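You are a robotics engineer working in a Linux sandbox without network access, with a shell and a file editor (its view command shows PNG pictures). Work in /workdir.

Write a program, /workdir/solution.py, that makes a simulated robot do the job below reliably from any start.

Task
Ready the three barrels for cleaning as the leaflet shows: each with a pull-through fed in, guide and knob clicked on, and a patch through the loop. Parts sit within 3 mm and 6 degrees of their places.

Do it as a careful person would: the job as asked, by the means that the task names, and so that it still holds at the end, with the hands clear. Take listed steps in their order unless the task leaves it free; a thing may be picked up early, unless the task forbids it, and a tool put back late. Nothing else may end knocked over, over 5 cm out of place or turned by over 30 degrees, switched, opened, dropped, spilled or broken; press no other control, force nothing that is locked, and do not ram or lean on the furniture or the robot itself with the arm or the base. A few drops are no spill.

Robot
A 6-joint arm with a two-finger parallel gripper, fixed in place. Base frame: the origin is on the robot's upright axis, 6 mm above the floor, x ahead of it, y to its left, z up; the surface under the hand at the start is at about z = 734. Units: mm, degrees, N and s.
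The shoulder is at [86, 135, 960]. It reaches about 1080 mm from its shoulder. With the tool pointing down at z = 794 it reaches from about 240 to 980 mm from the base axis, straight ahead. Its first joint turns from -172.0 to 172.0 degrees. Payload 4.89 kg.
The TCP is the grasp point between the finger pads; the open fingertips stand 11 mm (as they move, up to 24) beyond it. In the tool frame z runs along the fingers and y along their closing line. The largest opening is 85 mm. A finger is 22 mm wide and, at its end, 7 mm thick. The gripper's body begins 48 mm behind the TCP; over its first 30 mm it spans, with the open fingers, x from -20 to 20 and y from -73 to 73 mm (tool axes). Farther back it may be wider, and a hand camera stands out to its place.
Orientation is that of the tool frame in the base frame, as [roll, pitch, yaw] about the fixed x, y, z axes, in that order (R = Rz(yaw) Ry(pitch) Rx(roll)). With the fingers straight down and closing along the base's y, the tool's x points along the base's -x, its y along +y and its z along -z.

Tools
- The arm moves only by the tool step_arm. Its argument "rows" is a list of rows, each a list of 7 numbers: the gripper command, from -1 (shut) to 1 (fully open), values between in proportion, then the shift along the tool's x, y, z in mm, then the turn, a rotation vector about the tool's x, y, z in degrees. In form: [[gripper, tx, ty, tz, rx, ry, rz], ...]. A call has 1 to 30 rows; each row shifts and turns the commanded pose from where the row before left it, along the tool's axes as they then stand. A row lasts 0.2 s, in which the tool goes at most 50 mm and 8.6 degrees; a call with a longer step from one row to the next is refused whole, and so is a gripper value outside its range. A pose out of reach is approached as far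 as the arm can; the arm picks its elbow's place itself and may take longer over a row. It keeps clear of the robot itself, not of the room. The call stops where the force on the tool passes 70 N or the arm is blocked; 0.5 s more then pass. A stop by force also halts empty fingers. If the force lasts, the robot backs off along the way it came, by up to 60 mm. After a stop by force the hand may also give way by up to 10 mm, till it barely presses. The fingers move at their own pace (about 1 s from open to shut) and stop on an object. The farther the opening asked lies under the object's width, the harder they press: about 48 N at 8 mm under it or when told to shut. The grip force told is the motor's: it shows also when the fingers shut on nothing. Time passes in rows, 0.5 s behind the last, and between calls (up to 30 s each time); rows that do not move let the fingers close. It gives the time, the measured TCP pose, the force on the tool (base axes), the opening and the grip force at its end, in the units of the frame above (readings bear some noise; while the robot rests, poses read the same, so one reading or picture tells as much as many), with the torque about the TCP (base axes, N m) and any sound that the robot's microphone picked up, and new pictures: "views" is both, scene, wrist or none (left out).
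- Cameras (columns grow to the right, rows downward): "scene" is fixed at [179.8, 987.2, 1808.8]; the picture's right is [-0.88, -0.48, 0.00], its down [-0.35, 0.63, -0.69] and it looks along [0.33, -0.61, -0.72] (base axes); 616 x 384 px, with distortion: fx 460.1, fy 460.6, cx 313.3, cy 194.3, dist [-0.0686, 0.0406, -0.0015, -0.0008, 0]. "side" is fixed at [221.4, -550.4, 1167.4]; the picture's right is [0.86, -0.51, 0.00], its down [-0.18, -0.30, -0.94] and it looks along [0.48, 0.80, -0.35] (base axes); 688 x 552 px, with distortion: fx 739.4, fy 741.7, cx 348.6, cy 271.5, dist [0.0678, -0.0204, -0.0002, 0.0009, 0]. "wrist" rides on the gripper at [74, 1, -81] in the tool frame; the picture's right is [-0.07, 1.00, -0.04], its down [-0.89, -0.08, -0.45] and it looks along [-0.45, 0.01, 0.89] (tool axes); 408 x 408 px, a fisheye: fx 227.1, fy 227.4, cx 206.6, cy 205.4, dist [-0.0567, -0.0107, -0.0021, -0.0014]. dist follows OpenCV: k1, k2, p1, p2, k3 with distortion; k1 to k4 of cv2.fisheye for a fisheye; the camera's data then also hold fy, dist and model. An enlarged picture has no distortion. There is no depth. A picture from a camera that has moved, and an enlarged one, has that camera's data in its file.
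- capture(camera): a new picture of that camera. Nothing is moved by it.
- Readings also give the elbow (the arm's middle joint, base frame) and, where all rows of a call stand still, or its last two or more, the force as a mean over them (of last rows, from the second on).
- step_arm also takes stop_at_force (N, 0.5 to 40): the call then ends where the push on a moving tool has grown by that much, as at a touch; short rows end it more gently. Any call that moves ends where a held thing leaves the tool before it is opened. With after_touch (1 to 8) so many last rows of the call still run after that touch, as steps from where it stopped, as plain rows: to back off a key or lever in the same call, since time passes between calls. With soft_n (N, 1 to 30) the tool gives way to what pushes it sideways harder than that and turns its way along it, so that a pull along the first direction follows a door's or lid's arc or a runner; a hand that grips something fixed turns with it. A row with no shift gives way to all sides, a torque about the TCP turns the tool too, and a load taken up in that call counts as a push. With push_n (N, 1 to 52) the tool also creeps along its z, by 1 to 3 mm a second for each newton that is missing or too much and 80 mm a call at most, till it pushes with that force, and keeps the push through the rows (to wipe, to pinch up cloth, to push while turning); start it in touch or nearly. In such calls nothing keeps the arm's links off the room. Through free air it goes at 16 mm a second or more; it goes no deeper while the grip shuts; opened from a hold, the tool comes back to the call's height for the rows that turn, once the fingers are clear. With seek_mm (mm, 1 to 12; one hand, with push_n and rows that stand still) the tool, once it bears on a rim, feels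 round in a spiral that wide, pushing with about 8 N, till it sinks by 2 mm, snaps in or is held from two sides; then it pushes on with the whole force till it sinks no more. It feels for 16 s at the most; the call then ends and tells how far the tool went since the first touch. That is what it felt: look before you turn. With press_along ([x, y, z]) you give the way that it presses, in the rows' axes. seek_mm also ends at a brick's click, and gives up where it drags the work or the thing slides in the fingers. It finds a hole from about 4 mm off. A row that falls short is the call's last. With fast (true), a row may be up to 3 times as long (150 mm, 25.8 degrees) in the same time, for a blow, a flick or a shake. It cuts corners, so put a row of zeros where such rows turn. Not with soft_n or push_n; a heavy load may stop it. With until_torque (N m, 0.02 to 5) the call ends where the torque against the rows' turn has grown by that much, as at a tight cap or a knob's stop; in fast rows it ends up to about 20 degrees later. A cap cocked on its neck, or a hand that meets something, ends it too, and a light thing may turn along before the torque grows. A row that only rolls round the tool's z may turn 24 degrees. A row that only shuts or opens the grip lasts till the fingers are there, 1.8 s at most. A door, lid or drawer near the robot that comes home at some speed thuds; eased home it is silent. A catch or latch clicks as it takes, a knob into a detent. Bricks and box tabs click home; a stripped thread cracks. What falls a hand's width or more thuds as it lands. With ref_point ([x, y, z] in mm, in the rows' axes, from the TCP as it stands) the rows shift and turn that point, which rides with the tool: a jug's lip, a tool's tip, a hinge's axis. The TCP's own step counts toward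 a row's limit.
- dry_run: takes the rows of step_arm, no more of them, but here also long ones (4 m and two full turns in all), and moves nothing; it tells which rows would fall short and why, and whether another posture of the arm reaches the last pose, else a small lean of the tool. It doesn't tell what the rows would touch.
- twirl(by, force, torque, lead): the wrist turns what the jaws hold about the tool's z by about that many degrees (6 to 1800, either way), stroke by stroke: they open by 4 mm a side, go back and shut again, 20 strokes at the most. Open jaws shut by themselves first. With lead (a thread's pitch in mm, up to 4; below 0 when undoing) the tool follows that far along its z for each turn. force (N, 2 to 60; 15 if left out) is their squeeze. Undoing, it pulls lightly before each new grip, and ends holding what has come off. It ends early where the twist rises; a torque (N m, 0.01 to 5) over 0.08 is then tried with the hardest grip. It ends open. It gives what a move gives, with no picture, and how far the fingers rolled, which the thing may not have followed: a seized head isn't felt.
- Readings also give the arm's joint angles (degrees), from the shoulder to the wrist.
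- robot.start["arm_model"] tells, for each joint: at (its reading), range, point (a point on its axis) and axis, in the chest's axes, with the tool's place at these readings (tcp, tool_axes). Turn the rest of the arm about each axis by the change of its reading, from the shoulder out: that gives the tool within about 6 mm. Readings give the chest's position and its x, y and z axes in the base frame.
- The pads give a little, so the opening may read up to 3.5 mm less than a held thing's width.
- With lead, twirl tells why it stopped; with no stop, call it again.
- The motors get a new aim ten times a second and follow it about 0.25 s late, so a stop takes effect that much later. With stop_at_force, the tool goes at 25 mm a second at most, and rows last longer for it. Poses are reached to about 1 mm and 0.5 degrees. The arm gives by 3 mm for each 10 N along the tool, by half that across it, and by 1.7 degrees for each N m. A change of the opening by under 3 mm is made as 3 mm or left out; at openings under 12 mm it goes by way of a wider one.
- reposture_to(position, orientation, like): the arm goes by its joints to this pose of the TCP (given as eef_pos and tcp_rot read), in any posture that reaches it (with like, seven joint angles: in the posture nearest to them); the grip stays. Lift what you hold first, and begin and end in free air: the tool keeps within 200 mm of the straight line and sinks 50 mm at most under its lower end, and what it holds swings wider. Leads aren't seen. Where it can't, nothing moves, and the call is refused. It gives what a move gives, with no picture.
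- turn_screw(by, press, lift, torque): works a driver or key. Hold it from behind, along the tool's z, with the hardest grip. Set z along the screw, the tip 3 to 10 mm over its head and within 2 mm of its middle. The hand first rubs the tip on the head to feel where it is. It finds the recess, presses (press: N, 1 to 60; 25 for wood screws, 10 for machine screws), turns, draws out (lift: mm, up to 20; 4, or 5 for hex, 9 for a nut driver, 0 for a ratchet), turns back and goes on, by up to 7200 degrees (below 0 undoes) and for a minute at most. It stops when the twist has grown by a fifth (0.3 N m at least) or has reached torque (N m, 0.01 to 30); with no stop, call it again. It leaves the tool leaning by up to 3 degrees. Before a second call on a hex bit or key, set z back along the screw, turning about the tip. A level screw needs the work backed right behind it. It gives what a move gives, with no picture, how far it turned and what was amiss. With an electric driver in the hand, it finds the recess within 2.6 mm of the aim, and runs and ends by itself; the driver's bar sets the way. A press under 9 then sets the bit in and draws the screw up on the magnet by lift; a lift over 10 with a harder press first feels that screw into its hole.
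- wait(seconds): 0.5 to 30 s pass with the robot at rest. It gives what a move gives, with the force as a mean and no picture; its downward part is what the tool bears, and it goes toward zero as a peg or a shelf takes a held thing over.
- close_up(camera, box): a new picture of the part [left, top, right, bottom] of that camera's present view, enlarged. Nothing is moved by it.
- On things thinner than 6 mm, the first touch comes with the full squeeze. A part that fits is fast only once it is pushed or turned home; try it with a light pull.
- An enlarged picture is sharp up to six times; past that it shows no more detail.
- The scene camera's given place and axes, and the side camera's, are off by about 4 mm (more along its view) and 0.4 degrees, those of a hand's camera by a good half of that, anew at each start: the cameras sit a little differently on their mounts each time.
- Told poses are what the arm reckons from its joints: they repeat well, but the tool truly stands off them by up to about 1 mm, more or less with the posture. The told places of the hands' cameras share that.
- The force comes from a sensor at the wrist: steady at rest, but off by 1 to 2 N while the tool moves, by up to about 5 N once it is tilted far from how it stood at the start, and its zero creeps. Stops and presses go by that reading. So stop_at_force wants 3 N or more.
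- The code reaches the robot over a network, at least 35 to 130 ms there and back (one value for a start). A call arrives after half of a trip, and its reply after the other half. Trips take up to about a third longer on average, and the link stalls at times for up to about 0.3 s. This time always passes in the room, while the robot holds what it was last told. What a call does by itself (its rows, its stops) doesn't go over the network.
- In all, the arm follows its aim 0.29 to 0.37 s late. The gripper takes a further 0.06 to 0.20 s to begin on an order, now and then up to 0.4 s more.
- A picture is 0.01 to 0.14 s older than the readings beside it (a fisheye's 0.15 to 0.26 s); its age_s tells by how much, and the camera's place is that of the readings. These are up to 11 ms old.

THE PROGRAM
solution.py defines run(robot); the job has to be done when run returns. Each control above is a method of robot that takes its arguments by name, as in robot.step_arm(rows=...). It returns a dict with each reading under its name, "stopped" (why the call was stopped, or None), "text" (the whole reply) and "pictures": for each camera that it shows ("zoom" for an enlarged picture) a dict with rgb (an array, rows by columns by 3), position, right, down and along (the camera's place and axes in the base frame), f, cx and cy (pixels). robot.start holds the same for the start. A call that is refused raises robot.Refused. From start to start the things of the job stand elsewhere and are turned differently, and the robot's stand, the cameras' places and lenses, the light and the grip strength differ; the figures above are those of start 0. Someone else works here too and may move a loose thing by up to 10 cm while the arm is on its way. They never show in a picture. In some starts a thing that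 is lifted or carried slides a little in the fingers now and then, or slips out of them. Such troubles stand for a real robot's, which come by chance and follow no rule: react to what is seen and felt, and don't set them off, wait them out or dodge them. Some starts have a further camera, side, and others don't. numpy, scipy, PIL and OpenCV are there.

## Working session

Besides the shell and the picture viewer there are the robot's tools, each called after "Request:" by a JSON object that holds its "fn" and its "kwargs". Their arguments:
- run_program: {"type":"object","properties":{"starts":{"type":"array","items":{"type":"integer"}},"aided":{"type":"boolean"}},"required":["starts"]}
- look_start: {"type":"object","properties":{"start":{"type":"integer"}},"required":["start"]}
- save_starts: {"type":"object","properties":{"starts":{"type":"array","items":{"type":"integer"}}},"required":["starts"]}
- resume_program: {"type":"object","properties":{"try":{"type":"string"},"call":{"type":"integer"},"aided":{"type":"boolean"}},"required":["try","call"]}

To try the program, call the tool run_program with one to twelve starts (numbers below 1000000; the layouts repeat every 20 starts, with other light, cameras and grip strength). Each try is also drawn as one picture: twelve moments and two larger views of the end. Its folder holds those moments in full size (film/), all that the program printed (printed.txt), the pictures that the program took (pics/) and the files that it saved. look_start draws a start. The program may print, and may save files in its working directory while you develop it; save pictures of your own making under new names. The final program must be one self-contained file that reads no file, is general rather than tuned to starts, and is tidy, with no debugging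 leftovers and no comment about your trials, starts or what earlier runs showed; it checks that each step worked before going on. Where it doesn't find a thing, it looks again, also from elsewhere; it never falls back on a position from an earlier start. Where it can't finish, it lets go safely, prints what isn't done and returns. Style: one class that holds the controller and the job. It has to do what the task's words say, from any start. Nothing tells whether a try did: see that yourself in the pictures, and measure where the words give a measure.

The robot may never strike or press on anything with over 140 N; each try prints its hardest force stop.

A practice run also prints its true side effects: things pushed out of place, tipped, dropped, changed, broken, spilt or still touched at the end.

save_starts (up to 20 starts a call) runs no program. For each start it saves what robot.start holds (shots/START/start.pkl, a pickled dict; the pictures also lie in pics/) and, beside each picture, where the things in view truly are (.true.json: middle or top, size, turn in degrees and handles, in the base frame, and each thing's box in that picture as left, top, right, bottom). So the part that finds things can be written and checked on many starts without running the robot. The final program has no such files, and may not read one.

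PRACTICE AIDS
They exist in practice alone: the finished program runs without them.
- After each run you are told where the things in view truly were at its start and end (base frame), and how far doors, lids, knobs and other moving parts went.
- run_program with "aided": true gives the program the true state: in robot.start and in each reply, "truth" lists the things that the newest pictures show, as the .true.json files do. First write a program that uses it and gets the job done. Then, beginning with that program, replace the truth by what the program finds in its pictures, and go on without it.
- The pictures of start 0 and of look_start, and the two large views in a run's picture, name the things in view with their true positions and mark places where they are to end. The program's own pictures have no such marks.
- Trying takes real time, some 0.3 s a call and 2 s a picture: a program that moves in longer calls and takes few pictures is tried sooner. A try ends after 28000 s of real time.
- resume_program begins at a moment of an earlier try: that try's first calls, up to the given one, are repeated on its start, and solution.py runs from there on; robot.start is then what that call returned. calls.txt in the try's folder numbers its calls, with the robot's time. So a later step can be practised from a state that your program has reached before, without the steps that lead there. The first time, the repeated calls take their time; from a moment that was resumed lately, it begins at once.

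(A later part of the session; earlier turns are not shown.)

```bash
cd /workdir && ls && cat mk.sh && wc -l src/* dev.py && cat src/a_geom.py
```

```text
__pycache__
base.py
cal.pkl
calib.py
det.py
dev.py
dims.py
e.py
mk.sh
mont.py
off.py
pics
runs
shots
solution.py
src
start0
t.py
tools.py
v
x0.npy
#!/bin/bash
cd /workdir; if [ "$1" = clean ]; then cat src/[a-e]_*.py > solution.py; else cat src/[a-e]_*.py dev.py "$@" > solution.py; fi; python3 -m py_compile solution.py && wc -l solution.py
  207 src/a_geom.py
  133 src/b_vision.py
  109 src/c_search.py
   71 src/d_arm.py
  504 src/e_job.py
   79 dev.py
 1103 total
"""Ready three barrels for cleaning: barrels, guides, pull-throughs, knobs, patches, in the leaflet's order.

Poses are 4x4 matrices in the base frame (mm). Every part has its axis along its own x. Shapes are given at
their nominal size; the kit's true scale is measured on the stand. Things are found by colour and outline in the
wrist camera's pictures, and then placed exactly by fitting the edges of their shapes.
"""
from functools import cache
from types import SimpleNamespace as Record

import cv2
import numpy as np
from scipy.spatial.transform import Rotation

X, Y, Z = np.eye(3)
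inv, norm = np.linalg.inv, np.linalg.norm


# ---------------------------------------------------------------- poses

def pose(position=(0, 0, 0), axes=np.eye(3)):
    result = np.eye(4)
    result[:3, :3], result[:3, 3] = axes, position
    return result


def turn(vector):
    """The rotation matrix of a rotation vector in degrees."""
    return Rotation.from_rotvec(vector, degrees=True).as_matrix()


def turn_vector(axes):
    return Rotation.from_matrix(axes).as_rotvec(degrees=True)


def apply(frame, points):
    return np.asarray(points, float) @ frame[:3, :3].T + frame[:3, 3]


def shifted(frame, by):
    return pose(frame[:3, 3] + by, frame[:3, :3])


def swung(frame, vector, pivot):
    """The frame, turned about a point."""
    rotation = turn(vector)
    return pose(pivot + rotation @ (frame[:3, 3] - pivot), rotation @ frame[:3, :3])


def unit(v):
    return v / np.maximum(norm(v, axis=-1, keepdims=True), 1e-9)


def heading(degrees):
    return turn(Z * degrees)[:, 0]


def heading_of(v):
    return np.degrees(np.arctan2(v[1], v[0]))


def angle(a, b):
    return np.degrees(np.arctan2(norm(np.cross(a, b)), np.dot(a, b)))


def axes_along(x, up=Z):
    """Axes with the given x, whose z is as near to up as it can be."""
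    x = unit(np.asarray(x, float))
    y = np.cross(up, x)
    y = unit(y if norm(y) > 1e-3 else np.cross(X, x))
    return np.column_stack([x, y, np.cross(x, y)])


# ---------------------------------------------------------------- shapes

def box(low, high, frame=np.eye(4)):
    low, high = np.minimum(low, high), np.maximum(low, high)
    return Record(frame=frame @ pose((low + high) / 2), half=(high - low) / 2, outer=None)


def turned(outer, inner=None, frame=np.eye(4)):
    """A solid of revolution about x, from (x, radius) points of its outside and of its hole."""
    return Record(frame=frame, outer=np.array(outer, float), inner=None if inner is None else np.array(inner, float))


def wire(a, b, radius):
    a, b = np.array(a, float), np.array(b, float)
    return turned([(0, radius), (norm(b - a), radius)], frame=pose(a, axes_along(b - a)))


def distance_to(solids, points):
    """About how far the points are outside the solids; below zero inside."""
    nearest = np.full(points.shape[:-1], np.inf)
    for solid in solids:
        local = (points - solid.frame[:3, 3]) @ solid.frame[:3, :3]
        if solid.outer is None:
            gap = (np.abs(local) - solid.half).max(-1)
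        else:
            x, radius = local[..., 0], np.hypot(local[..., 1], local[..., 2])
            ends = np.maximum(solid.outer[0, 0] - x, x - solid.outer[-1, 0])
            gap = np.maximum(radius - np.interp(x, *solid.outer.T), ends)
            if solid.inner is not None:
                gap = np.maximum(gap, np.interp(x, *solid.inner.T, left=-99, right=-99) - radius)
        nearest = np.minimum(nearest, gap)
    return nearest


def edges_of(solid, spacing):
    """Rows of point, tangent and signed radius. A radius marks the outline of a cylinder about that point."""
    def spread(low, high, least=3, most=24):
        count = int(np.clip((high - low) / spacing, least, most))
        return low + (np.arange(count) + 0.5) * (high - low) / count

    rows = []
    if solid.outer is None:
        for k, along in enumerate((X, Y, Z)):
            for signs in ((0, 1, 1), (0, 1, -1), (0, -1, 1), (0, -1, -1)):
                corner = solid.half * np.roll(signs, k)
                rows += [[*(corner + t * along), *along, 0] for t in spread(-solid.half[k], solid.half[k])]
    else:
        for (x0, r0), (x1, r1) in zip(solid.outer, solid.outer[1:]):
            if r0 == r1:
                rows += [[x, 0, 0, *X, r] for x in spread(x0, x1) for r in (r0, -r0)]
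        for x, r in [*solid.outer, *([] if solid.inner is None else solid.inner)]:
            if r > 1:
                for a in spread(0, 2 * np.pi * r, 16, 48) / r:
                    rows.append([x, r * np.cos(a), r * np.sin(a), 0, -np.sin(a), np.cos(a), 0])
    rows = np.array(rows)
    return np.column_stack([apply(solid.frame, rows[:, :3]), rows[:, 3:6] @ solid.frame[:3, :3].T, rows[:, 6]])


def shape(solids, spacing=1.5):
    edges = np.vstack([edges_of(solid, spacing) for solid in solids])
    return Record(solids=solids, edges=edges, low=edges[:, :3].min(0) - 1, high=edges[:, :3].max(0) + 1)


LANES = (52.9, 0, -52.9)
PLATE_TOP, BORE_HEIGHT = 12, 46
POCKET_X, FORK_X, CUP_X, FUNNEL_X = 46.5, -86, 149.5, 100.7
UPRIGHT = axes_along(Z)
LOOP = [(138, 0.8), (150, 7.2), (160, 9.6), (168, 7.6), (172.4, 2.6)]
LOOP = [(x, y, 0) for x, y in LOOP] + [(x, -y, 0) for x, y in LOOP[::-1]]
POCKETS = [box((POCKET_X - 20.1, y - 14, PLATE_TOP), (POCKET_X + 20.1, y + 14, 36.1)) for y in LANES]
FORKS = [box((FORK_X - 7.2, y - 12.8, PLATE_TOP), (FORK_X + 7.2, y + 12.8, 48.9)) for y in LANES]
CUPS = [turned([(PLATE_TOP, 9.1), (32.7, 9.1)], [(30.6, 5.4), (32.7, 7.4)], pose((CUP_X, y, 0), UPRIGHT)) for y in LANES]
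FERRULE, CRIMP = turned([(-138, 1), (-137, 2), (-118, 2)]), turned([(118, 2.25), (138, 2.25)])
SHAPES = {
    'stand': shape([box((-173, -73, 0), (173, 73, PLATE_TOP)), *POCKETS, *FORKS, *CUPS], 3),
    'barrel': shape([turned([(-100, 7), (100, 7)]), box((47.3, -10.2, -20), (79.9, 10.2, 10.1))]),
    'guide': shape([turned([(-14.4, 11.25), (14.4, 11.25)],
                           [(-14.4, 8.75), (-12.85, 7.2), (-3.4, 7.2), (-3.3, 3), (14.4, 9.4)])]),
    'pull-through': shape([FERRULE, turned([(-118, 1.5), (118, 1.5)]), CRIMP,
                           *[wire(a, b, 0.8) for a, b in zip(LOOP, LOOP[1:])]]),
    'knob': shape([turned([(-16.5, 8.1), (-13.4, 11.25), (16.5, 11.25)], [(13.3, 2.2), (16.5, 5.4)])]),
    'patch': shape([turned([(-26.5, 4.5), (26.5, 4.5)])]),
}


def thing(kind, where, scale=1, form=None):
    """A shape at a pose. Its name stays with every changed copy of it."""
    return Record(name=object(), kind=kind, shape=form or SHAPES[kind], pose=where, scale=scale)


def changed(record, **fields):
    return Record(**{**vars(record), **fields})


def frame_of(part):
    return part.pose @ np.diag([part.scale] * 3 + [1])


def clearance(things, points, limit=30):
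    """How far each point is from the nearest of the things, up to the limit."""
    nearest = np.full(points.shape[:-1], float(limit))
    for other in things:
        local = apply(inv(frame_of(other)), points)
        near = ((local > other.shape.low - limit) & (local < other.shape.high + limit)).all(-1)
        if near.any():
            nearest[near] = np.minimum(nearest[near], distance_to(other.shape.solids, local[near]) * other.scale)
    return nearest


def fingertip(opening):
    """How far the fingertips stand beyond the TCP; the fingers swing on links."""
    return -32.95 + np.sqrt(57.15 ** 2 - (opening / 2 - 4.9) ** 2)


@cache
def hand_shape(opening):
    tip, half = fingertip(opening), opening / 2
    solids = []
    for s in (1, -1):
        solids += [box((-11, s * half, tip - 37.5), (11, s * (half + 7.5), tip)),
                   box((-8, s * (half + 7), tip - 45), (8, s * (half + 15), tip - 5)),
                   box((-18, s * half, -78), (18, s * (half + 16), tip - 39)),
                   box((-14, s * half, -100), (14, s * (half * 0.2 + 65), tip - 47))]
    return shape(solids, 4)


def hand(tool, opening):
    return thing('hand', tool, form=hand_shape(round(opening)))


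def pads(tool, opening):
    """The bright sides of the finger pads, as a mark by which the camera sees where the tool is."""
    tip, half = fingertip(opening), opening / 2
    sides = [box((10.99, s * (half + 1.55), tip - 35.8), (11, s * (half + 6.7), tip - 2)) for s in (1, -1)]
    return thing('pads', tool, form=shape(sides, 2))
```

```bash
cd /workdir && cat src/b_vision.py src/c_search.py src/d_arm.py
```

```text
# ---------------------------------------------------------------- pictures

def camera_of(picture):
    axes = np.column_stack([picture['right'], picture['down'], picture['along']])
    return pose(picture['position'], Rotation.from_matrix(axes).as_matrix())


def view_of(picture, camera, blockers):
    """A pinhole picture with its camera's pose and the things that may stand in its way."""
    tone = np.log(cv2.GaussianBlur(picture['rgb'].astype(np.float32), (0, 0), 0.8) + 50)
    streaks = cv2.blur(tone, (1, 7))
    grain = max(np.percentile(norm(streaks[:, 2:] - streaks[:, :-2], axis=2), 35), 0.005)
    return Record(tone=tone, grain=grain, camera=camera, f=picture['f'],
                  centre=np.array([picture['cx'], picture['cy']]), blockers=blockers)


def project(view, points):
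    local = apply(inv(view.camera), points)
    return view.centre + view.f * local[..., :2] / np.maximum(local[..., 2:], 1)


def within(view, pixels, margin=4):
    return ((pixels > margin) & (pixels < np.array(view.tone.shape[1::-1]) - 1 - margin)).all(-1)


def sample(image, pixels):
    pixels = pixels.astype(np.float32)
    return cv2.remap(image, pixels[..., 0], pixels[..., 1], cv2.INTER_LINEAR, borderMode=cv2.BORDER_REPLICATE)


def hidden(view, points, things):
    shares = np.concatenate([np.geomspace(0.003, 0.1, 14), np.arange(0.12, 0.8, 0.02)])
    rays = points[:, None] + (view.camera[:3, 3] - points)[:, None] * shares[:, None]
    return clearance(things, rays, 0).min(1) < -0.12


def visible_edges(part, view):
    """The points and tangents, in the shape's own frame, of the edges that the view shows."""
    frame = frame_of(part)
    points, tangents, radii = np.split(part.shape.edges, [3, 6], axis=1)
    to_eye = apply(inv(frame), view.camera[:3, 3]) - points
    to_eye -= tangents * (to_eye * tangents).sum(1, keepdims=True)
    sine = np.minimum(np.abs(radii) / np.maximum(norm(to_eye, axis=1, keepdims=True), 1e-6), 1)
    points = points + unit(np.cross(tangents, to_eye)) * radii * np.sqrt(1 - sine ** 2)
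    points = points + unit(to_eye) * np.abs(radii) * sine
    seen = within(view, project(view, apply(frame, points))) & (sine[:, 0] < 0.9)
    blockers = [part] + [other for other in view.blockers if other.name is not part.name]
    seen[seen] = ~hidden(view, apply(frame, points[seen]), blockers)
    return points[seen], tangents[seen]


def edge_peaks(view, pixels, normals, reach):
    """The offsets and strengths (0 to 1) of the colour steps that lie along each normal."""
    offsets = np.arange(-reach - 4, reach + 5)
    line = pixels[:, None] + offsets[:, None] * normals[:, None]
    aside = normals[:, None, ::-1] * (1, -1)
    tone = np.mean([sample(view.tone, line + k * aside) for k in (-3, -1.5, 0, 1.5, 3)], axis=0)
    step = norm(tone[:, 2:] - tone[:, :-2], axis=2)
    before, here, after = step[:, 2:-4], step[:, 3:-3], step[:, 4:-2]
    rise = np.maximum(here - np.minimum(step[:, :-6], step[:, 6:]), 0)
    strength = np.where((here >= before) & (here > after), rise ** 2 / (rise ** 2 + (4 * view.grain) ** 2), 0)
    offsets = offsets[4:-4] + 0.5 * (after - before) / np.maximum(2 * here - before - after, 1e-6) * (strength > 0)
    return offsets, strength


def fit(sightings, spread):
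    """The parameters that lay the shapes' edges best on the pictures, and the share of edges then matched.

    sightings(parameters) gives pairs of a thing and a view of it; spread is each parameter's likely size.
    A random search that narrows step by step finds the basin, and least squares finish.
    """
    spread = np.array(spread, float)
    best, chance = np.zeros(len(spread)), np.random.default_rng(0)

    def pixels_at(scaled, along=0.0):
        return [project(view, apply(frame_of(part), points + along * tangents))
                for (part, view), (points, tangents) in zip(sightings(scaled * spread), edges)]

    for width in (1, 0.3, 0):
        pairs = sightings(best * spread)
        edges = [visible_edges(part, view) for part, view in pairs]
        pixels = pixels_at(best)
        if sum(map(len, pixels)) < 10:
            return best * spread, 0.0
        normals = [unit(ahead - here)[:, ::-1] * (1, -1) for here, ahead in zip(pixels, pixels_at(best, 0.1))]
        slopes = np.column_stack([((np.vstack(pixels_at(best + nudge)) - np.vstack(pixels)) * np.vstack(normals)).sum(1)
                                  for nudge in np.eye(len(spread)) * 0.01]) / 0.01
        sway = norm(slopes, axis=1)
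        reach = int(np.clip(2.5 * width * sway.max(), 6, 90))
        peaks = [edge_peaks(view, here, normal, reach)
                 for (_, view), here, normal in zip(pairs, pixels, normals) if len(here)]
        offsets, strength = (np.vstack(column) for column in zip(*peaks))
        rows, steps = np.arange(len(slopes)), np.zeros((1, len(spread)))
        for jitter in width * 0.55 ** np.arange(6 if width else 0):
            blur = np.clip(0.2 * jitter * sway, 1.3, 10)[:, None]
            table = np.pad(strength, ((0, 0), (25, 25)))
            table = np.max([np.roll(table, k, 1) * np.exp(-0.5 * (k / blur) ** 2)
                            for k in range(-int(2.4 * blur.max()), int(2.4 * blur.max()) + 1)], axis=0)
            steps = np.vstack([steps, chance.choice(steps, 1500) + jitter * chance.normal(size=(1500, len(spread)))])
            cells = np.clip(np.rint(steps @ slopes.T).astype(int) + reach + 25, 0, table.shape[1] - 1)
            merit = table[rows, cells].mean(1) - 0.003 * ((best + steps) ** 2).sum(1)
            steps = steps[np.argsort(-merit)[:40]]
        step = steps[0]
        for blur in (2, 1.5, 1.2, 1.2, 1.2):
            misses = offsets - (slopes @ step)[:, None]
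            weights = strength * np.exp(-0.5 * (misses / blur) ** 2)
            weighted = slopes.T * weights.sum(1) * 0.3
            pull = slopes.T @ (weights * misses).sum(1) * 0.3 - (best + step)
            step = step + np.linalg.solve(weighted @ slopes + np.eye(len(spread)), pull)
        best = best + step
    return best * spread, weights.max(1).mean()


def wobbled(views, by, correction=np.eye(4)):
    """The views with their cameras corrected and each turned a little, as their told poses bear noise."""
    return [changed(view, camera=view.camera @ correction @ pose(axes=turn([*wobble, 0])))
            for view, wobble in zip(views, np.reshape(by, (-1, 2)))]


def fitted(part, views, shift, swing, growth=0, wobble=0.06):
    """The part where the views show it, given its likely errors along and about its own axes and in its scale."""
    def moved(by):
        return changed(part, pose=part.pose @ pose(by[:3], turn(by[3:6])), scale=part.scale + by[6])

    by, match = fit(lambda by: [(moved(by), view) for view in wobbled(views, by[7:])],
                    [*np.ones(3) * shift, *np.ones(3) * swing, growth, *[wobble] * 2 * len(views)])
    return changed(moved(by), match=match)


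def best_fit(guesses, views, *doubt):
    return max((fitted(guess, views, *doubt) for guess in guesses), key=lambda part: part.match)


# ---------------------------------------------------------------- searching

def greenness(r, g, b):
    return np.clip(np.log(g / r), 0, 0.5)


def darkness(r, g, b):
    return -np.log(r)


def matt_darkness(r, g, b):
    """Darkness with narrow highlights filled in."""
    return cv2.morphologyEx(np.nan_to_num(darkness(r, g, b)), cv2.MORPH_CLOSE, np.ones((5, 5))) + 0 * r


def whiteness(r, g, b):
    return np.log(np.minimum(r, b))


def yellowness(r, g, b):
    """How much more yellow a colour is than the wooden racks, which make up most of what is yellowish."""
    yellow = 0.4 * (np.minimum(r, 1.4 * g) + g) - b
    wood = np.percentile(yellow[yellow > 5], 60) if (yellow > 5).any() else 0
    return np.log(np.maximum(yellow - min(wood, 45), 0) + 30)


def blueness(r, g, b):
    return np.clip(np.log(b / np.maximum(r, 0.9 * g)) - 0.03, 0, 0.1) * (g > 0.8 * np.nanmedian(g))


# For each kind: what makes it stand out, its length and width from above, and its height over the table.
LOOKS = {
    'stand': (greenness, 346, 146, 12),
    'barrel': (matt_darkness, 200, 14, 29),
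    'pull-through': (darkness, 236, 4, 23),
    'guide': (whiteness, 31, 22, 20),
    'knob': (yellowness, 33, 22, 20),
    'patch': (blueness, 14, 14, 36),
}
CELL = 1.5


def plan_view(views, points):
    """The tone at each of a grid of points, from the nearest view; NaN where none shows it."""
    tone, nearest = np.full(points.shape, np.nan, np.float32), np.full(points.shape[:2], np.inf)
    for view in views:
        pixels, distance = project(view, points), norm(points - view.camera[:3, 3], axis=2)
        better = within(view, pixels, 1) & (distance < nearest)
        tone[better], nearest[better] = sample(view.tone, pixels)[better], distance[better]
    return tone


def bars(image, length, width):
    """For each cell: how well a bar of that size (in cells) stands out there from all its sides, and its heading."""
    rows, columns = image.shape
    length, width, rim = int(length) | 1, int(width) | 1, int(np.clip(width / 4, 3, 7)) | 1
    best, headings = np.zeros_like(image), np.zeros_like(image)
    for degrees in np.arange(0, 180, min(30 * np.clip(width, 7, 35) / length, 10)):
        rotation = turn(Z * -degrees)[:2, :2]
        size = np.abs(rotation) @ (columns, rows)
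        warp = np.column_stack([rotation, (size - rotation @ (columns, rows)) / 2])
        level = cv2.warpAffine(image, warp, size.astype(int), borderValue=np.nan)
        unseen = np.isnan(level)
        inside = cv2.blur(np.where(unseen, np.float32(-50), level), (length, width))
        level[unseen] = 50
        side, end = cv2.blur(level, (length, rim)), cv2.blur(level, (max(rim, length // 12) | 1, width))
        beside, beyond = (width + rim) // 2, (length + max(rim, length // 12)) // 2 + 1
        sides = inside - np.maximum(np.roll(side, beside, 0), np.roll(side, -beside, 0))
        ends = inside - np.maximum(np.roll(end, beyond, 1), np.roll(end, -beyond, 1))
        score = np.cbrt(np.maximum(sides, 0) ** 2 * np.maximum(ends, 0))
        score = cv2.warpAffine(score, warp, (columns, rows), flags=cv2.WARP_INVERSE_MAP | cv2.INTER_LINEAR)
        headings[score > best] = degrees
        best = np.maximum(best, score)
    return best, headings


def search(kind, views, white, low, high, table, scale, count, taken=None):
    """Rough poses of what looks like that kind between the corners low and high, the likeliest first.

    taken(points) tells which places are accounted for already.
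    """
    feature, length, width, height = LOOKS[kind]
    x, y = np.meshgrid(np.arange(low[0], high[0], CELL), np.arange(low[1], high[1], CELL))
    points = np.dstack([x, y, np.full(x.shape, table + height)])
    colours = np.exp(plan_view(views, points) - white).astype(np.float32)
    score, headings = bars(feature(*np.moveaxis(colours, 2, 0)), length * scale / CELL, width * scale / CELL)
    if taken:
        score[score > 0] *= ~taken(points[score > 0])
    least = 0.3 * score.max()
    for _ in range(count):
        if score.max() <= least:
            return
        cell = np.unravel_index(score.argmax(), score.shape)
        axes = UPRIGHT if kind == 'patch' else turn(Z * headings[cell])
        yield changed(thing(kind, pose(points[cell], axes), scale), score=score.max())
        spent = (np.array(cell[::-1], float), (1.7 * length / CELL, (width + 12) / CELL), float(headings[cell]))
        cv2.fillConvexPoly(score, cv2.boxPoints(spent).astype(np.int32), 0)


def either_way(part):
    """The part as it is, and end for end."""
    return [part, changed(part, pose=part.pose @ pose(axes=turn(Z * 180)))]


def showing(views, part):
    axis = apply(frame_of(part), np.linspace(part.shape.low * X, part.shape.high * X, 5))
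    return [view for view in views if within(view, project(view, axis), 10).sum() >= 2]


# ---------------------------------------------------------------- the arm and its grasps

SHOULDER = np.array([60, 0, 960])
DOWN = np.diag([1.0, -1, -1])


def arm_state(tool):
    """How far the arm is stretched at that tool pose, and the angles of its first and last joint."""
    wrist = tool[:3, 3] - 242 * tool[:3, 2] - SHOULDER
    swivel = heading_of(wrist) - np.degrees(np.arcsin(134 / max(norm(wrist[:2]), 134)))
    bend = unit(np.cross(heading(swivel + 90), tool[:3, 2]))
    forearm = wrist + 100 * bend
    roll = np.degrees(np.arctan2(np.cross(bend, tool[:3, 0]) @ tool[:3, 2], bend @ tool[:3, 0]))
    return Record(stretch=np.hypot(forearm @ heading(swivel), forearm[2]), swivel=swivel, roll=roll)


def reachable(tool):
    state = arm_state(tool)
    return 250 < state.stretch < 803 and abs(state.roll) < 167


def within_reach(tool, pivot):
    """The pose, leant towards the robot and twisted about the pivot as little as it takes to reach it."""
    across = unit(np.cross(pivot - SHOULDER, Z))
    for lean in range(0, 50, 3):
        for twist in (0, 16, -16):
            candidate = swung(swung(tool, Z * twist, pivot), across * lean, pivot)
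            if reachable(candidate):
                return candidate
    raise Mishap('a place is out of reach')


def lean_and_yaw(tool):
    lean = unit(np.cross(tool[:3, 2], Z)) * angle(-Z, tool[:3, 2])
    return lean, heading_of(turn(-lean) @ tool[:3, 0])


def path(start, goal, step):
    """Poses along the straight way to the goal, turning the way round that the wrist allows."""
    (lean, yaw), (end_lean, end_yaw) = lean_and_yaw(start), lean_and_yaw(goal)
    before, after = arm_state(start), arm_state(goal)
    by_joints = after.swivel - after.roll - before.swivel + before.roll
    sweep = by_joints + (end_yaw - yaw - by_joints + 180) % 360 - 180
    way = goal[:3, 3] - start[:3, 3]
    count = int(max(norm(way) / step, (abs(sweep) + norm(end_lean - lean)) / 8)) + 1
    return [pose(start[:3, 3] + t * way, turn(lean + t * (end_lean - lean)) @ turn(Z * (yaw + t * sweep)) @ DOWN)
            for t in np.arange(1, count + 1) / count]


def rolled(frame, degrees):
    return frame @ pose(axes=turn(X * degrees))


def tilt_of(tools):
    return np.degrees(np.arccos(np.clip(-tools[..., 2, 2], -1, 1)))


def points_of(part):
    return apply(frame_of(part), part.shape.edges[:, :3])


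def centred(in_hand, grip):
    """A part's pose in the tool's frame once the pads have closed on the point grip of its axis."""
    axis, point = in_hand[:3, 0], apply(in_hand, X * grip)
    return shifted(swung(in_hand, np.degrees(np.cross(axis, unit(axis * (1, 0, 1)))), point), -Y * point[1])


ROLLS = np.array([rolled(np.eye(4), degrees) for degrees in range(0, 360, 4)])
PITCHES = (0, 10, -10, 20, -20, 35, -35, 45, -45, 55, -55, 80, -80, 90, -90)
```

```bash
cd /workdir && cat src/e_job.py
```

```text
# ---------------------------------------------------------------- the job

# For each part, in the leaflet's order: where along its axis it is gripped, its width there, the opening that holds
# it, its place in its lane, and the likely errors (shift, swing) of a rough pose from the search.
PARTS = {
    'barrel': Record(grip=25, width=14, squeeze=0, place=pose((-17.1, 0, BORE_HEIGHT)),
                     doubt=((5, 1.5, 2), (1.5, 0.5, 1.5))),
    'guide': Record(grip=1, width=22.5, squeeze=0, place=pose((86.3, 0, BORE_HEIGHT)), doubt=(2.5, (0, 1, 8))),
    'pull-through': Record(grip=-35, width=3, squeeze=0, place=pose((-9.5, 0, BORE_HEIGHT - 1.2)),
                           doubt=((5, 1, 1.5), (20, 0.2, 0.6))),
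    'knob': Record(grip=0, width=22.5, squeeze=0, place=pose((-150, 0, BORE_HEIGHT - 1.2)), doubt=(2.5, (0, 1, 8))),
    'patch': Record(grip=17, width=9, squeeze=5.5, place=pose((CUP_X, 0, 46), UPRIGHT), doubt=(3, (0, 2, 2))),
}
ROUGH_TABLE = 734
WORK_LOW, WORK_HIGH = (400, -330), (1060, 760)
GOOD_MATCH = 0.52


class Mishap(Exception):
    """A step went wrong; a new attempt may mend it."""


class Job:
    def __init__(self, robot):
        self.robot = robot
        self.read(robot.start)
        self.opening = 85
        self.lens = robot.start['pictures']['wrist']
        self.mount = inv(self.tool) @ camera_of(self.lens)
        self.stand = None
        self.white = np.zeros(3)
        self.loose = []
        self.placed = {}
        self.held = None
        self.snapped = False

    # ------------------------------------------------------------ what is known

    @property
    def scale(self):
        return self.stand.scale

    @property
    def table(self):
        return self.stand.pose[2, 3] if self.stand else ROUGH_TABLE

    def on_stand(self, *point):
        return apply(frame_of(self.stand), point)

    def carried(self, tool):
        return changed(self.held, pose=tool @ self.held.in_hand)

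    def things(self):
        return ([self.stand] if self.stand else []) + self.loose + list(self.placed.values())

    def goal(self, kind, lane):
        """A part's place. What lines up with a bore follows the barrel, which has some play in the stand."""
        def nominal(name):
            place = PARTS[name].place
            return self.stand.pose @ pose((place[:3, 3] + Y * lane) * self.scale, place[:3, :3])

        if kind in ('barrel', 'patch'):
            return nominal(kind)
        return self.placed['barrel', lane].pose @ inv(nominal('barrel')) @ nominal(kind)

    def at_goal(self, part, lane):
        goal = self.goal(part.kind, lane)
        return norm(part.pose[:3, 3] - goal[:3, 3]) < 2.8 and angle(part.pose[:3, 0], goal[:3, 0]) < 5

    # ------------------------------------------------------------ moving

    def read(self, reply):
        self.tool = pose(reply['eef_pos'], Rotation.from_euler('xyz', reply['tcp_rot'], degrees=True).as_matrix())
        self.width = reply['grip_width']
        self.force = np.array(reply.get('mean force', reply['force']))

    def move(self, *goals, step=40, rest=0, touch=None):
        """Through the goals, from the measured pose. Tells whether a touch of that many newtons ended it early."""
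        poses = [self.tool]
        for goal in goals:
            poses += path(poses[-1], goal, step)
        poses += poses[-1:] * rest
        steps = [inv(before) @ after for before, after in zip(poses, poses[1:])]
        rows = np.array([[self.opening / 42.5 - 1, *by[:3, 3], *turn_vector(by[:3, :3])] for by in steps]).tolist()
        for first in range(0, len(rows), 30):
            reply = self.robot.step_arm(rows=rows[first:first + 30], **({'stop_at_force': touch} if touch else {}))
            self.read(reply)
            self.snapped |= any(sound in reply['text'] for sound in ('snap', 'click'))
            if reply['stopped']:
                if touch and 'force' in reply['stopped']:
                    return True
                raise Mishap(reply['stopped'])
        return False

    def settle(self, goal):
        """To the goal, making up for what the joints' friction leaves undone."""
        for _ in range(3):
            self.move(goal, step=15, rest=1)
            if norm(self.tool[:3, 3] - goal[:3, 3]) < 0.5:
                break

    def set_fingers(self, opening):
        self.opening = opening
        self.move(rest=3)

    def lifted(self, tool):
        """The pose, raised so far that the hand and what it holds pass over everything."""
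        moving = [hand(tool, self.opening)] + ([self.carried(tool)] if self.held else [])
        lowest = min(points_of(part)[:, 2].min() for part in moving)
        highest = max([points_of(other)[:, 2].max() for other in self.things()] + [self.table + 65])
        return shifted(tool, Z * max(highest + 14 - lowest, 0))

    def travel(self, goal, opening=None):
        """Up, across, and to the goal or to the lowest safe place over it."""
        up = self.lifted(self.tool)
        if up[2, 3] > self.tool[2, 3] + 3:
            self.move(up, step=25)
        if opening is not None:
            self.opening = opening
        self.move(self.lifted(goal), rest=2 if self.held or abs(self.width - self.opening) < 3 else 5)

    # ------------------------------------------------------------ seeing

    def look(self, centre, size):
        """An enlarged picture of about that many millimetres around a point."""
        lens, camera = self.lens, self.tool @ self.mount
        local = apply(inv(camera), centre)
        off_axis = np.radians(angle(local, Z))
        radius = lens['f'] * off_axis * np.polyval([*lens['dist'][::-1], 1], off_axis ** 2)
        half = int(np.clip(lens['f'] * np.arctan(size / 2 / norm(local)), 30, 100))
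        middle = (lens['cx'], lens['cy']) + radius * unit(local[:2])
        column, row = np.clip(middle, half, np.array(lens['rgb'].shape[1::-1]) - half).astype(int).tolist()
        reply = self.robot.close_up(camera='wrist', box=[column - half, row - half, column + half, row + half])
        self.read(reply)
        blockers = [hand(self.tool, self.width), *self.things()] + ([self.carried(self.tool)] if self.held else [])
        return view_of(reply['pictures']['zoom'], self.tool @ self.mount, blockers)

    def look_along(self, part):
        """Enlarged pictures of those stretches of a part that are before the camera."""
        low, high = part.shape.low[0], part.shape.high[0]
        count = int((high - low) / 110) + 1
        centres = apply(frame_of(part), np.outer(low + (np.arange(count) + 0.5) * (high - low) / count, X))
        return [self.look(centre, (high - low) / count + 30) for centre in centres
                if angle(apply(inv(self.tool @ self.mount), centre), Z) < 44]

    def face(self, point, azimuth, tilt, distance):
        """Bring the camera to look at a point from that side, tilted so far from overhead."""
        axes = turn(Z * azimuth) @ DOWN
        eye = point + distance * turn(Z * azimuth) @ turn(Y * tilt) @ Z
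        self.travel(within_reach(pose(eye - axes @ self.mount[:3, 3], axes), point), None if self.held else 85)

    def overview(self, x, y):
        point = np.array([x, y, self.table])
        self.face(point, 180, 7, 420)
        return self.look(point, 380)

    def survey(self, attempt):
        """Pictures of the whole work area, each attempt from other places."""
        shift = (0, 50, -50)[attempt % 3]
        across = np.array([-120, 100, 320, 540]) + shift
        return [self.overview(x, y) for x, row in ((620 + shift, across), (850 + shift, across[::-1])) for y in row]

    def find_stand(self):
        for attempt in range(3):
            views = self.survey(attempt)
            for rough in search('stand', views, self.white, WORK_LOW, WORK_HIGH, self.table, 1, 3):
                rough.pose = shifted(rough.pose, -Z * PLATE_TOP)
                stand = best_fit([changed(way, scale=scale) for way in either_way(rough) for scale in (0.93, 1.03)],
                                 showing(views, rough), 6, (0, 0, 3), 0.04)
                if stand.match > GOOD_MATCH:
                    self.stand = stand
                    return views
        raise Mishap('the stand is not to be seen')

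    def calibrate(self):
        """Measure how the camera sits on the hand, the stand's place and scale, and the colour of the light."""
        views, yaw = [], heading_of(self.stand.pose[:3, 0])
        inward = yaw + 90 * np.sign((SHOULDER - self.stand.pose[:3, 3]) @ self.stand.pose[:3, 1])
        for x, azimuth in ((95, yaw), (-20, inward), (95, yaw + 180)):
            self.face(self.on_stand(x, 0, 25), azimuth, 20, 210)
            views.append(self.look(self.on_stand(x, 0, 25), 170))

        def stand_at(by):
            return changed(self.stand, pose=self.stand.pose @ pose(by[:3], turn(Z * by[3])), scale=self.scale + by[4])

        def mount_at(by):
            return pose(self.mount[:3, 3] + (by[5], by[6], 0), self.mount[:3, :3] @ turn(by[7:10]))

        by, match = fit(lambda by: [(stand_at(by), view)
                                    for view in wobbled(views, by[10:], inv(self.mount) @ mount_at(by))],
                        [3, 3, 4, 0.7, 0.012, 3, 3, 0.3, 0.3, 0.3, *[0.04] * 6])
        self.stand, self.mount = stand_at(by), mount_at(by)
        self.set_fingers(30)
        view = changed(self.look(apply(self.tool, (11, 0, 6)), 65), blockers=[])
        marks = fitted(pads(self.tool, self.width), [view], (0.2, 0.3, 4), 0)
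        if min(match, marks.match) < GOOD_MATCH:
            raise Mishap('the camera could not be calibrated')
        depth = (inv(self.tool) @ marks.pose)[2, 3]
        self.mount, self.stand.pose = shifted(self.mount, -Z * depth), shifted(self.stand.pose, Z * depth)
        view = self.look(self.on_stand(POCKET_X, 0, 36), 150)
        rims = [self.on_stand(POCKET_X + x, lane + y, 36) for lane in LANES for x in range(-18, 19, 3) for y in (-13, 13)]
        grey = np.median(sample(view.tone, project(view, [rims]))[0], axis=0)
        self.white = grey - grey.mean()

    def accounted_for(self, points):
        """Which points lie in a known thing or on the leaflet behind the stand."""
        local = apply(inv(self.stand.pose), points)
        behind = local[:, 1] * np.sign((self.stand.pose[:3, 3] - SHOULDER) @ self.stand.pose[:3, 1])
        return ((clearance(self.things()[1:], points) < 8) | (clearance([self.stand], points) < 4)
                | ((np.abs(local[:, 0]) < 240) & (behind > 100)))

    def take_stock(self, kind, views, low=WORK_LOW, high=WORK_HIGH):
        """Add the parts of that kind which the views show to the loose ones, till all three are known."""
        found = []
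        missing = len(LANES) - sum(other.kind == kind for other in self.things())
        for rough in search(kind, views, self.white, low, high, self.table, self.scale, 10, self.accounted_for):
            if sum(part.match > 0.7 for part in found) >= missing:
                break
            ways = either_way(rough) if kind in ('barrel', 'pull-through', 'knob') else [rough]
            part = best_fit(ways, showing(views, rough), *PARTS[kind].doubt)
            twins = {other.name: other.match for other in found if norm((other.pose - part.pose)[:2, 3]) < 14}
            if part.match > max([GOOD_MATCH, *twins.values()]):
                found = [other for other in found if other.name not in twins] + [part]
        self.loose += sorted(found, key=lambda part: -part.match * part.score ** 0.5)[:missing]

    def inspect(self, part):
        """The part as measured from two sides, or None if it is not there."""
        middle = part.pose[:3, 3]
        if part.kind in ('guide', 'knob'):
            ways, tilt, azimuths = either_way(part), 34, heading_of(part.pose[:3, 0]) + np.array([0, 180])
        else:
            ways, tilt, azimuths = [part], 26, heading_of(SHOULDER - middle) + np.array([-50, 50])
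        views = []
        for azimuth in sorted(azimuths, key=lambda azimuth: angle(heading(azimuth), self.tool[:3, 0])):
            self.face(middle, azimuth, tilt, 230)
            views += self.look_along(part)
        part = best_fit(ways, views, 2.5, PARTS[part.kind].doubt[1])
        return changed(part, views=views) if part.match > GOOD_MATCH else None

    def find(self, kind):
        """A loose part of that kind, freshly measured. What is not where it was is looked for nearby, then all over."""
        surveys = 0
        for _ in range(10):
            known = [part for part in self.loose if part.kind == kind]
            if known:
                expected = min(known, key=lambda part: norm(part.pose[:3, 3] - SHOULDER))
                self.loose = [part for part in self.loose if part is not expected]
                part = self.inspect(expected)
                if part:
                    return part
                near = expected.pose[:2, 3]
                self.take_stock(kind, [self.overview(*near)], near - 250, near + 250)
            elif surveys < 3:
                self.take_stock(kind, self.survey(surveys))
                surveys += 1
        raise Mishap(f'no {kind} is to be seen')

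    def check_lane(self, lane, x, axes):
        """Look at a lane from just over its point x, with the tool's axes as they will stand there."""
        point = self.on_stand(x, lane, 35)
        self.travel(within_reach(pose(point - axes @ (45, 0, 95), axes), point))
        view = self.look(self.on_stand(x, lane / 2, 30), 140)
        self.move_stand(fitted(self.stand, [view], (1, 1, 0.7), (0, 0, 0.3)))
        if self.stand.match < GOOD_MATCH:
            raise Mishap('the stand has moved')
        if ('barrel', lane) in self.placed:
            barrel = changed(self.placed['barrel', lane], pose=self.goal('barrel', lane))
            self.placed['barrel', lane] = fitted(barrel, [view], (0.4, 0.4, 0.2), (0, 0.05, 0.15), wobble=0)

    def move_stand(self, stand):
        for part in self.placed.values():
            part.pose = stand.pose @ inv(self.stand.pose) @ part.pose
        self.stand = stand

    def see_held(self, in_hand, shift, swing):
        """Where the camera sees the held part in the tool's frame. The pads leave it free in their plane only."""
        views = self.look_along(changed(self.held, pose=self.tool @ in_hand))
        grip = apply(in_hand, X * PARTS[self.held.kind].grip * self.scale)

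        def slid(by):
            return rolled(shifted(swung(in_hand, by[3:6], grip), by[:3]), by[6])

        by, match = fit(lambda by: [(changed(self.held, pose=self.tool @ slid(by)), view) for view in views],
                        [shift, 0.4, shift, 0.7, swing, 0.7, swing * (self.held.kind == 'barrel')])
        if match < 0.4:
            raise Mishap(f'the {self.held.kind} is not in the fingers')
        return slid(by)

    def check_held(self):
        """Follow any slide of the held part since it was last seen, and tell how far an end of it went."""
        seen = self.see_held(self.held.seen, 2.5, 4)
        before = points_of(self.carried(self.tool))
        self.held.in_hand, self.held.seen = seen @ inv(self.held.seen) @ self.held.in_hand, seen
        return norm(points_of(self.carried(self.tool)) - before, axis=1).max()

    # ------------------------------------------------------------ handling

    def room(self, tool, opening):
        """How much room the hand has at that pose; below zero if it can't get there and away."""
        if not all(reachable(shifted(tool, by)) for by in (0 * Z, 70 * Z, 20 * tool[:3, 0], -20 * tool[:3, 0])):
            return -1
        return clearance(self.things(), points_of(hand(tool, opening)), 10).min()

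    def tool_for(self, kind, goal, in_hand, room=0):
        """The most upright tool pose that brings a part, held so, to its goal; round parts may roll."""
        tools = goal @ (ROLLS[:1] if kind == 'barrel' else ROLLS) @ inv(in_hand)
        cost = tilt_of(tools) - tools[:, :3, 0] @ self.tool[:3, 0]
        for tool in tools[np.argsort(cost)]:
            if tilt_of(tool) < 60 and self.room(tool, PARTS[kind].width + 10) >= room:
                return tool
        return None

    def plan_grasp(self, part, goal):
        """The tool pose, as upright as reach and neighbours allow, to take the part and put it at its goal."""
        spec, lowest = PARTS[part.kind], points_of(part)[:, 2].min()
        floor = self.table + (11 if lowest > self.table + 5 else 1)
        options = []
        for side in (0, 180) if part.kind in ('guide', 'knob', 'patch') else (0,) if part.kind == 'barrel' else (180,):
            for pitch in PITCHES:
                grasps = ROLLS @ pose(X * spec.grip * self.scale, turn(Y * pitch) @ turn(Z * side) @ DOWN)
                tools, placing = part.pose @ grasps, tilt_of(goal @ grasps)
                costs = tilt_of(tools) + (placing if part.kind == 'barrel' else placing.min())
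                options += zip(costs - tools[:, :3, 0] @ self.tool[:3, 0], tools)
        options = sorted((option for option in options if tilt_of(option[1]) < 60), key=lambda option: option[0])
        best = None
        for cost, tool in options:
            if best and cost > best[0]:
                break
            tool = tool @ pose(Z * (6 - fingertip(spec.width)))
            depth = min(points_of(hand(tool, spec.width + gap))[:, 2].min() for gap in (0, 12))
            back = max(floor - depth, 0) / -tool[2, 2]
            tool = tool @ pose(-Z * back)
            along = abs(tool[:3, 2] @ part.pose[:3, 0])
            if (6 - back) * np.sqrt(max(1 - along ** 2, 0)) + 11 * along < 0.5:
                continue
            room = self.room(tool, spec.width + 12)
            cost += 4 * back + 4 * max(6 - room, 0)
            if room > 0.5 and not (best and cost > best[0]):
                if self.tool_for(part.kind, goal, inv(tool) @ part.pose, 1) is not None:
                    best = cost, tool
        if best is None:
            raise Mishap(f'the {part.kind} lies where it cannot be gripped')
        return best[1]

    def pick(self, part, goal):
        """Take the part, with a last look from just over it, and lift it."""
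        spec = PARTS[part.kind]
        try:
            tool = self.plan_grasp(part, goal)
            grasp = inv(part.pose) @ tool
            self.travel(tool @ pose(-Z * 65), spec.width + 12)
            views = self.look_along(part)
            if fitted(part, views, 1, (2, 0.5, 0.5)).match < GOOD_MATCH - 0.1:
                raise Mishap(f'the {part.kind} has moved')
            part = fitted(part, views + part.views, 0.7, (part.kind == 'barrel', 0.3, 0.5))
            tool = part.pose @ grasp
            if self.move(tool @ pose(-Z * 40), tool, step=8, touch=8):
                raise Mishap(f'the fingers met something on the way to the {part.kind}')
            self.settle(tool)
            self.set_fingers(spec.squeeze)
            if not -3.5 < self.width - spec.width * self.scale < 2 or self.width < spec.squeeze + 0.8:
                raise Mishap(f'the fingers missed the {part.kind}')
        except Mishap:
            self.loose.append(part)
            raise
        self.held = changed(part, in_hand=centred(inv(self.tool) @ part.pose, spec.grip * self.scale))
        self.held.seen = self.see_held(self.held.in_hand, 1, 1.5)
        self.move(shifted(self.tool, Z * 25), step=8)

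    def release(self):
        """Open the fingers a little, and draw them off the part."""
        part, self.held = self.carried(self.tool), None
        self.set_fingers(PARTS[part.kind].width + 10)
        self.move(self.tool @ pose(-Z * 30), step=15)
        return part

    def aim(self, goal):
        """The tool pose that brings the held part to the goal."""
        tool = self.tool_for(self.held.kind, goal, self.held.in_hand)
        if tool is None:
            raise Mishap(f'the {self.held.kind} cannot be put in place as it is held')
        return tool

    def lower(self, goal, over=22):
        """Lower the held part to its goal. Tells whether it got there; if not, it is raised again."""
        self.travel(self.aim(goal))
        self.check_held()
        self.move(shifted(self.aim(goal), Z * over), step=8, rest=2, touch=6)
        self.check_held()
        tool = self.aim(goal)
        self.settle(shifted(tool, Z * (over - 4)))
        if not self.move(shifted(tool, Z * 2), step=3, touch=6):
            self.move(shifted(self.tool, Z * (tool[2, 3] - self.tool[2, 3])), step=1, rest=2, touch=6)
        self.check_held()
        if self.carried(self.tool).pose[2, 3] < goal[2, 3] + 3:
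            return True
        self.move(shifted(self.tool, Z * over), step=8)
        return False

    def line_up(self, goal, offset):
        """Bring the held part to stand so far along its axis from the goal, and give the tool pose for the goal."""
        way = goal[:3, 0] * offset
        self.travel(shifted(self.aim(goal), way))
        self.check_held()
        if self.move(shifted(self.aim(goal), way + 4 * unit(way)), step=8, rest=2, touch=6):
            raise Mishap(f'the {self.held.kind} met something on the way down')
        self.check_held()
        tool = self.aim(goal)
        self.settle(shifted(tool, way))
        return tool

    # ------------------------------------------------------------ the leaflet's steps

    def seat_barrel(self, lane):
        self.check_lane(lane, POCKET_X, self.aim(self.goal('barrel', lane))[:3, :3])
        return self.lower(self.goal('barrel', lane))

    def click_guide(self, lane):
        self.check_lane(lane, 80, self.aim(self.goal('guide', lane))[:3, :3])
        goal = self.goal('guide', lane)
        tool, inward = self.line_up(goal, 15), -goal[:3, 0]
        self.snapped = False
        for force, beyond in ((6, 1.5), (12, 3), (20, 5)):
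            self.move(shifted(tool, inward * beyond), step=1.5, touch=force)
            if self.snapped:
                self.move(tool, step=1.5)
                return True
        self.move(shifted(tool, -inward * 18), step=5)
        return False

    def first_stroke(self, lane):
        """How far a pull-through goes in before the fingers come to the guide."""
        spec = PARTS['pull-through']
        return self.goal('pull-through', lane) @ pose(X * ((FUNNEL_X - spec.place[0, 3] - spec.grip) * self.scale + 17))

    def feed_pull_through(self, lane):
        self.check_lane(lane, 90, self.aim(self.first_stroke(lane))[:3, :3])
        goal, stage = self.goal('pull-through', lane), self.first_stroke(lane)
        outward, funnel = goal[:3, 0], self.on_stand(FUNNEL_X, lane, BORE_HEIGHT)
        depth = (funnel - apply(stage, -X * 138 * self.scale)) @ outward
        tool = self.line_up(stage, depth + 4)
        start = self.tool
        if self.move(tool, step=5, touch=6):
            self.move(start, step=10)
            return False
        left = (self.carried(self.tool).pose[:3, 3] - goal[:3, 3]) @ outward
        for stroke in [left / 3] * 3:
            self.set_fingers(13)
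            front = self.tool
            self.move(shifted(front, outward * stroke), step=20)
            self.held.in_hand = inv(self.tool) @ front @ self.held.in_hand
            self.set_fingers(0)
            self.move(tool, step=5, touch=6)
        return True

    def click_knob(self, lane):
        self.check_lane(lane, -110, self.aim(self.goal('knob', lane))[:3, :3])
        goal, rod = self.goal('knob', lane), self.placed['pull-through', lane]
        inward = goal[:3, 0]
        rod_ahead = (rod.pose[:3, 3] - self.goal('pull-through', lane)[:3, 3]) @ inward
        tool = self.line_up(goal, rod_ahead - 19)
        self.snapped = False
        self.move(shifted(tool, inward * 4 * self.scale), step=2, rest=3)
        rest = self.force
        self.move(shifted(self.tool, -Z * 3), step=1, rest=3)
        pressed = self.force - rest
        self.move(shifted(self.tool, inward * 10), step=1, rest=3)
        print('knob', pressed, self.force - rest, self.snapped)
        self.move(shifted(self.tool, Z * 3), step=1)
        self.settle(tool)
        return self.snapped

    def insert_patch(self, lane):
        self.check_lane(lane, CUP_X - 20, self.aim(self.goal('patch', lane))[:3, :3])
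        return self.lower(self.goal('patch', lane), 36)

    def install(self, kind, lane):
        """Fetch a part and put it in place, with new attempts where that fails."""
        step = {'barrel': self.seat_barrel, 'guide': self.click_guide, 'pull-through': self.feed_pull_through,
                'knob': self.click_knob, 'patch': self.insert_patch}[kind]
        self.pick(self.find(kind), self.first_stroke(lane) if kind == 'pull-through' else self.goal(kind, lane))
        if not step(lane):
            raise Mishap(f'the {kind} did not go home')
        part = self.inspect(self.release())
        if not (part and self.at_goal(part, lane)):
            print(f'the {kind} is not at its place')
        self.placed[kind, lane] = part

    def run(self):
        views = self.find_stand()
        told = self.mount
        self.calibrate()
        views = [changed(view, camera=view.camera @ inv(told) @ self.mount) for view in views]
        for kind in PARTS:
            self.take_stock(kind, views)
        for kind in PARTS:
            for lane in sorted(LANES, key=lambda lane: -norm(self.on_stand(0, lane, 0) - SHOULDER)):
                self.install(kind, lane)


def run(robot):
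    Job(robot).run()
```

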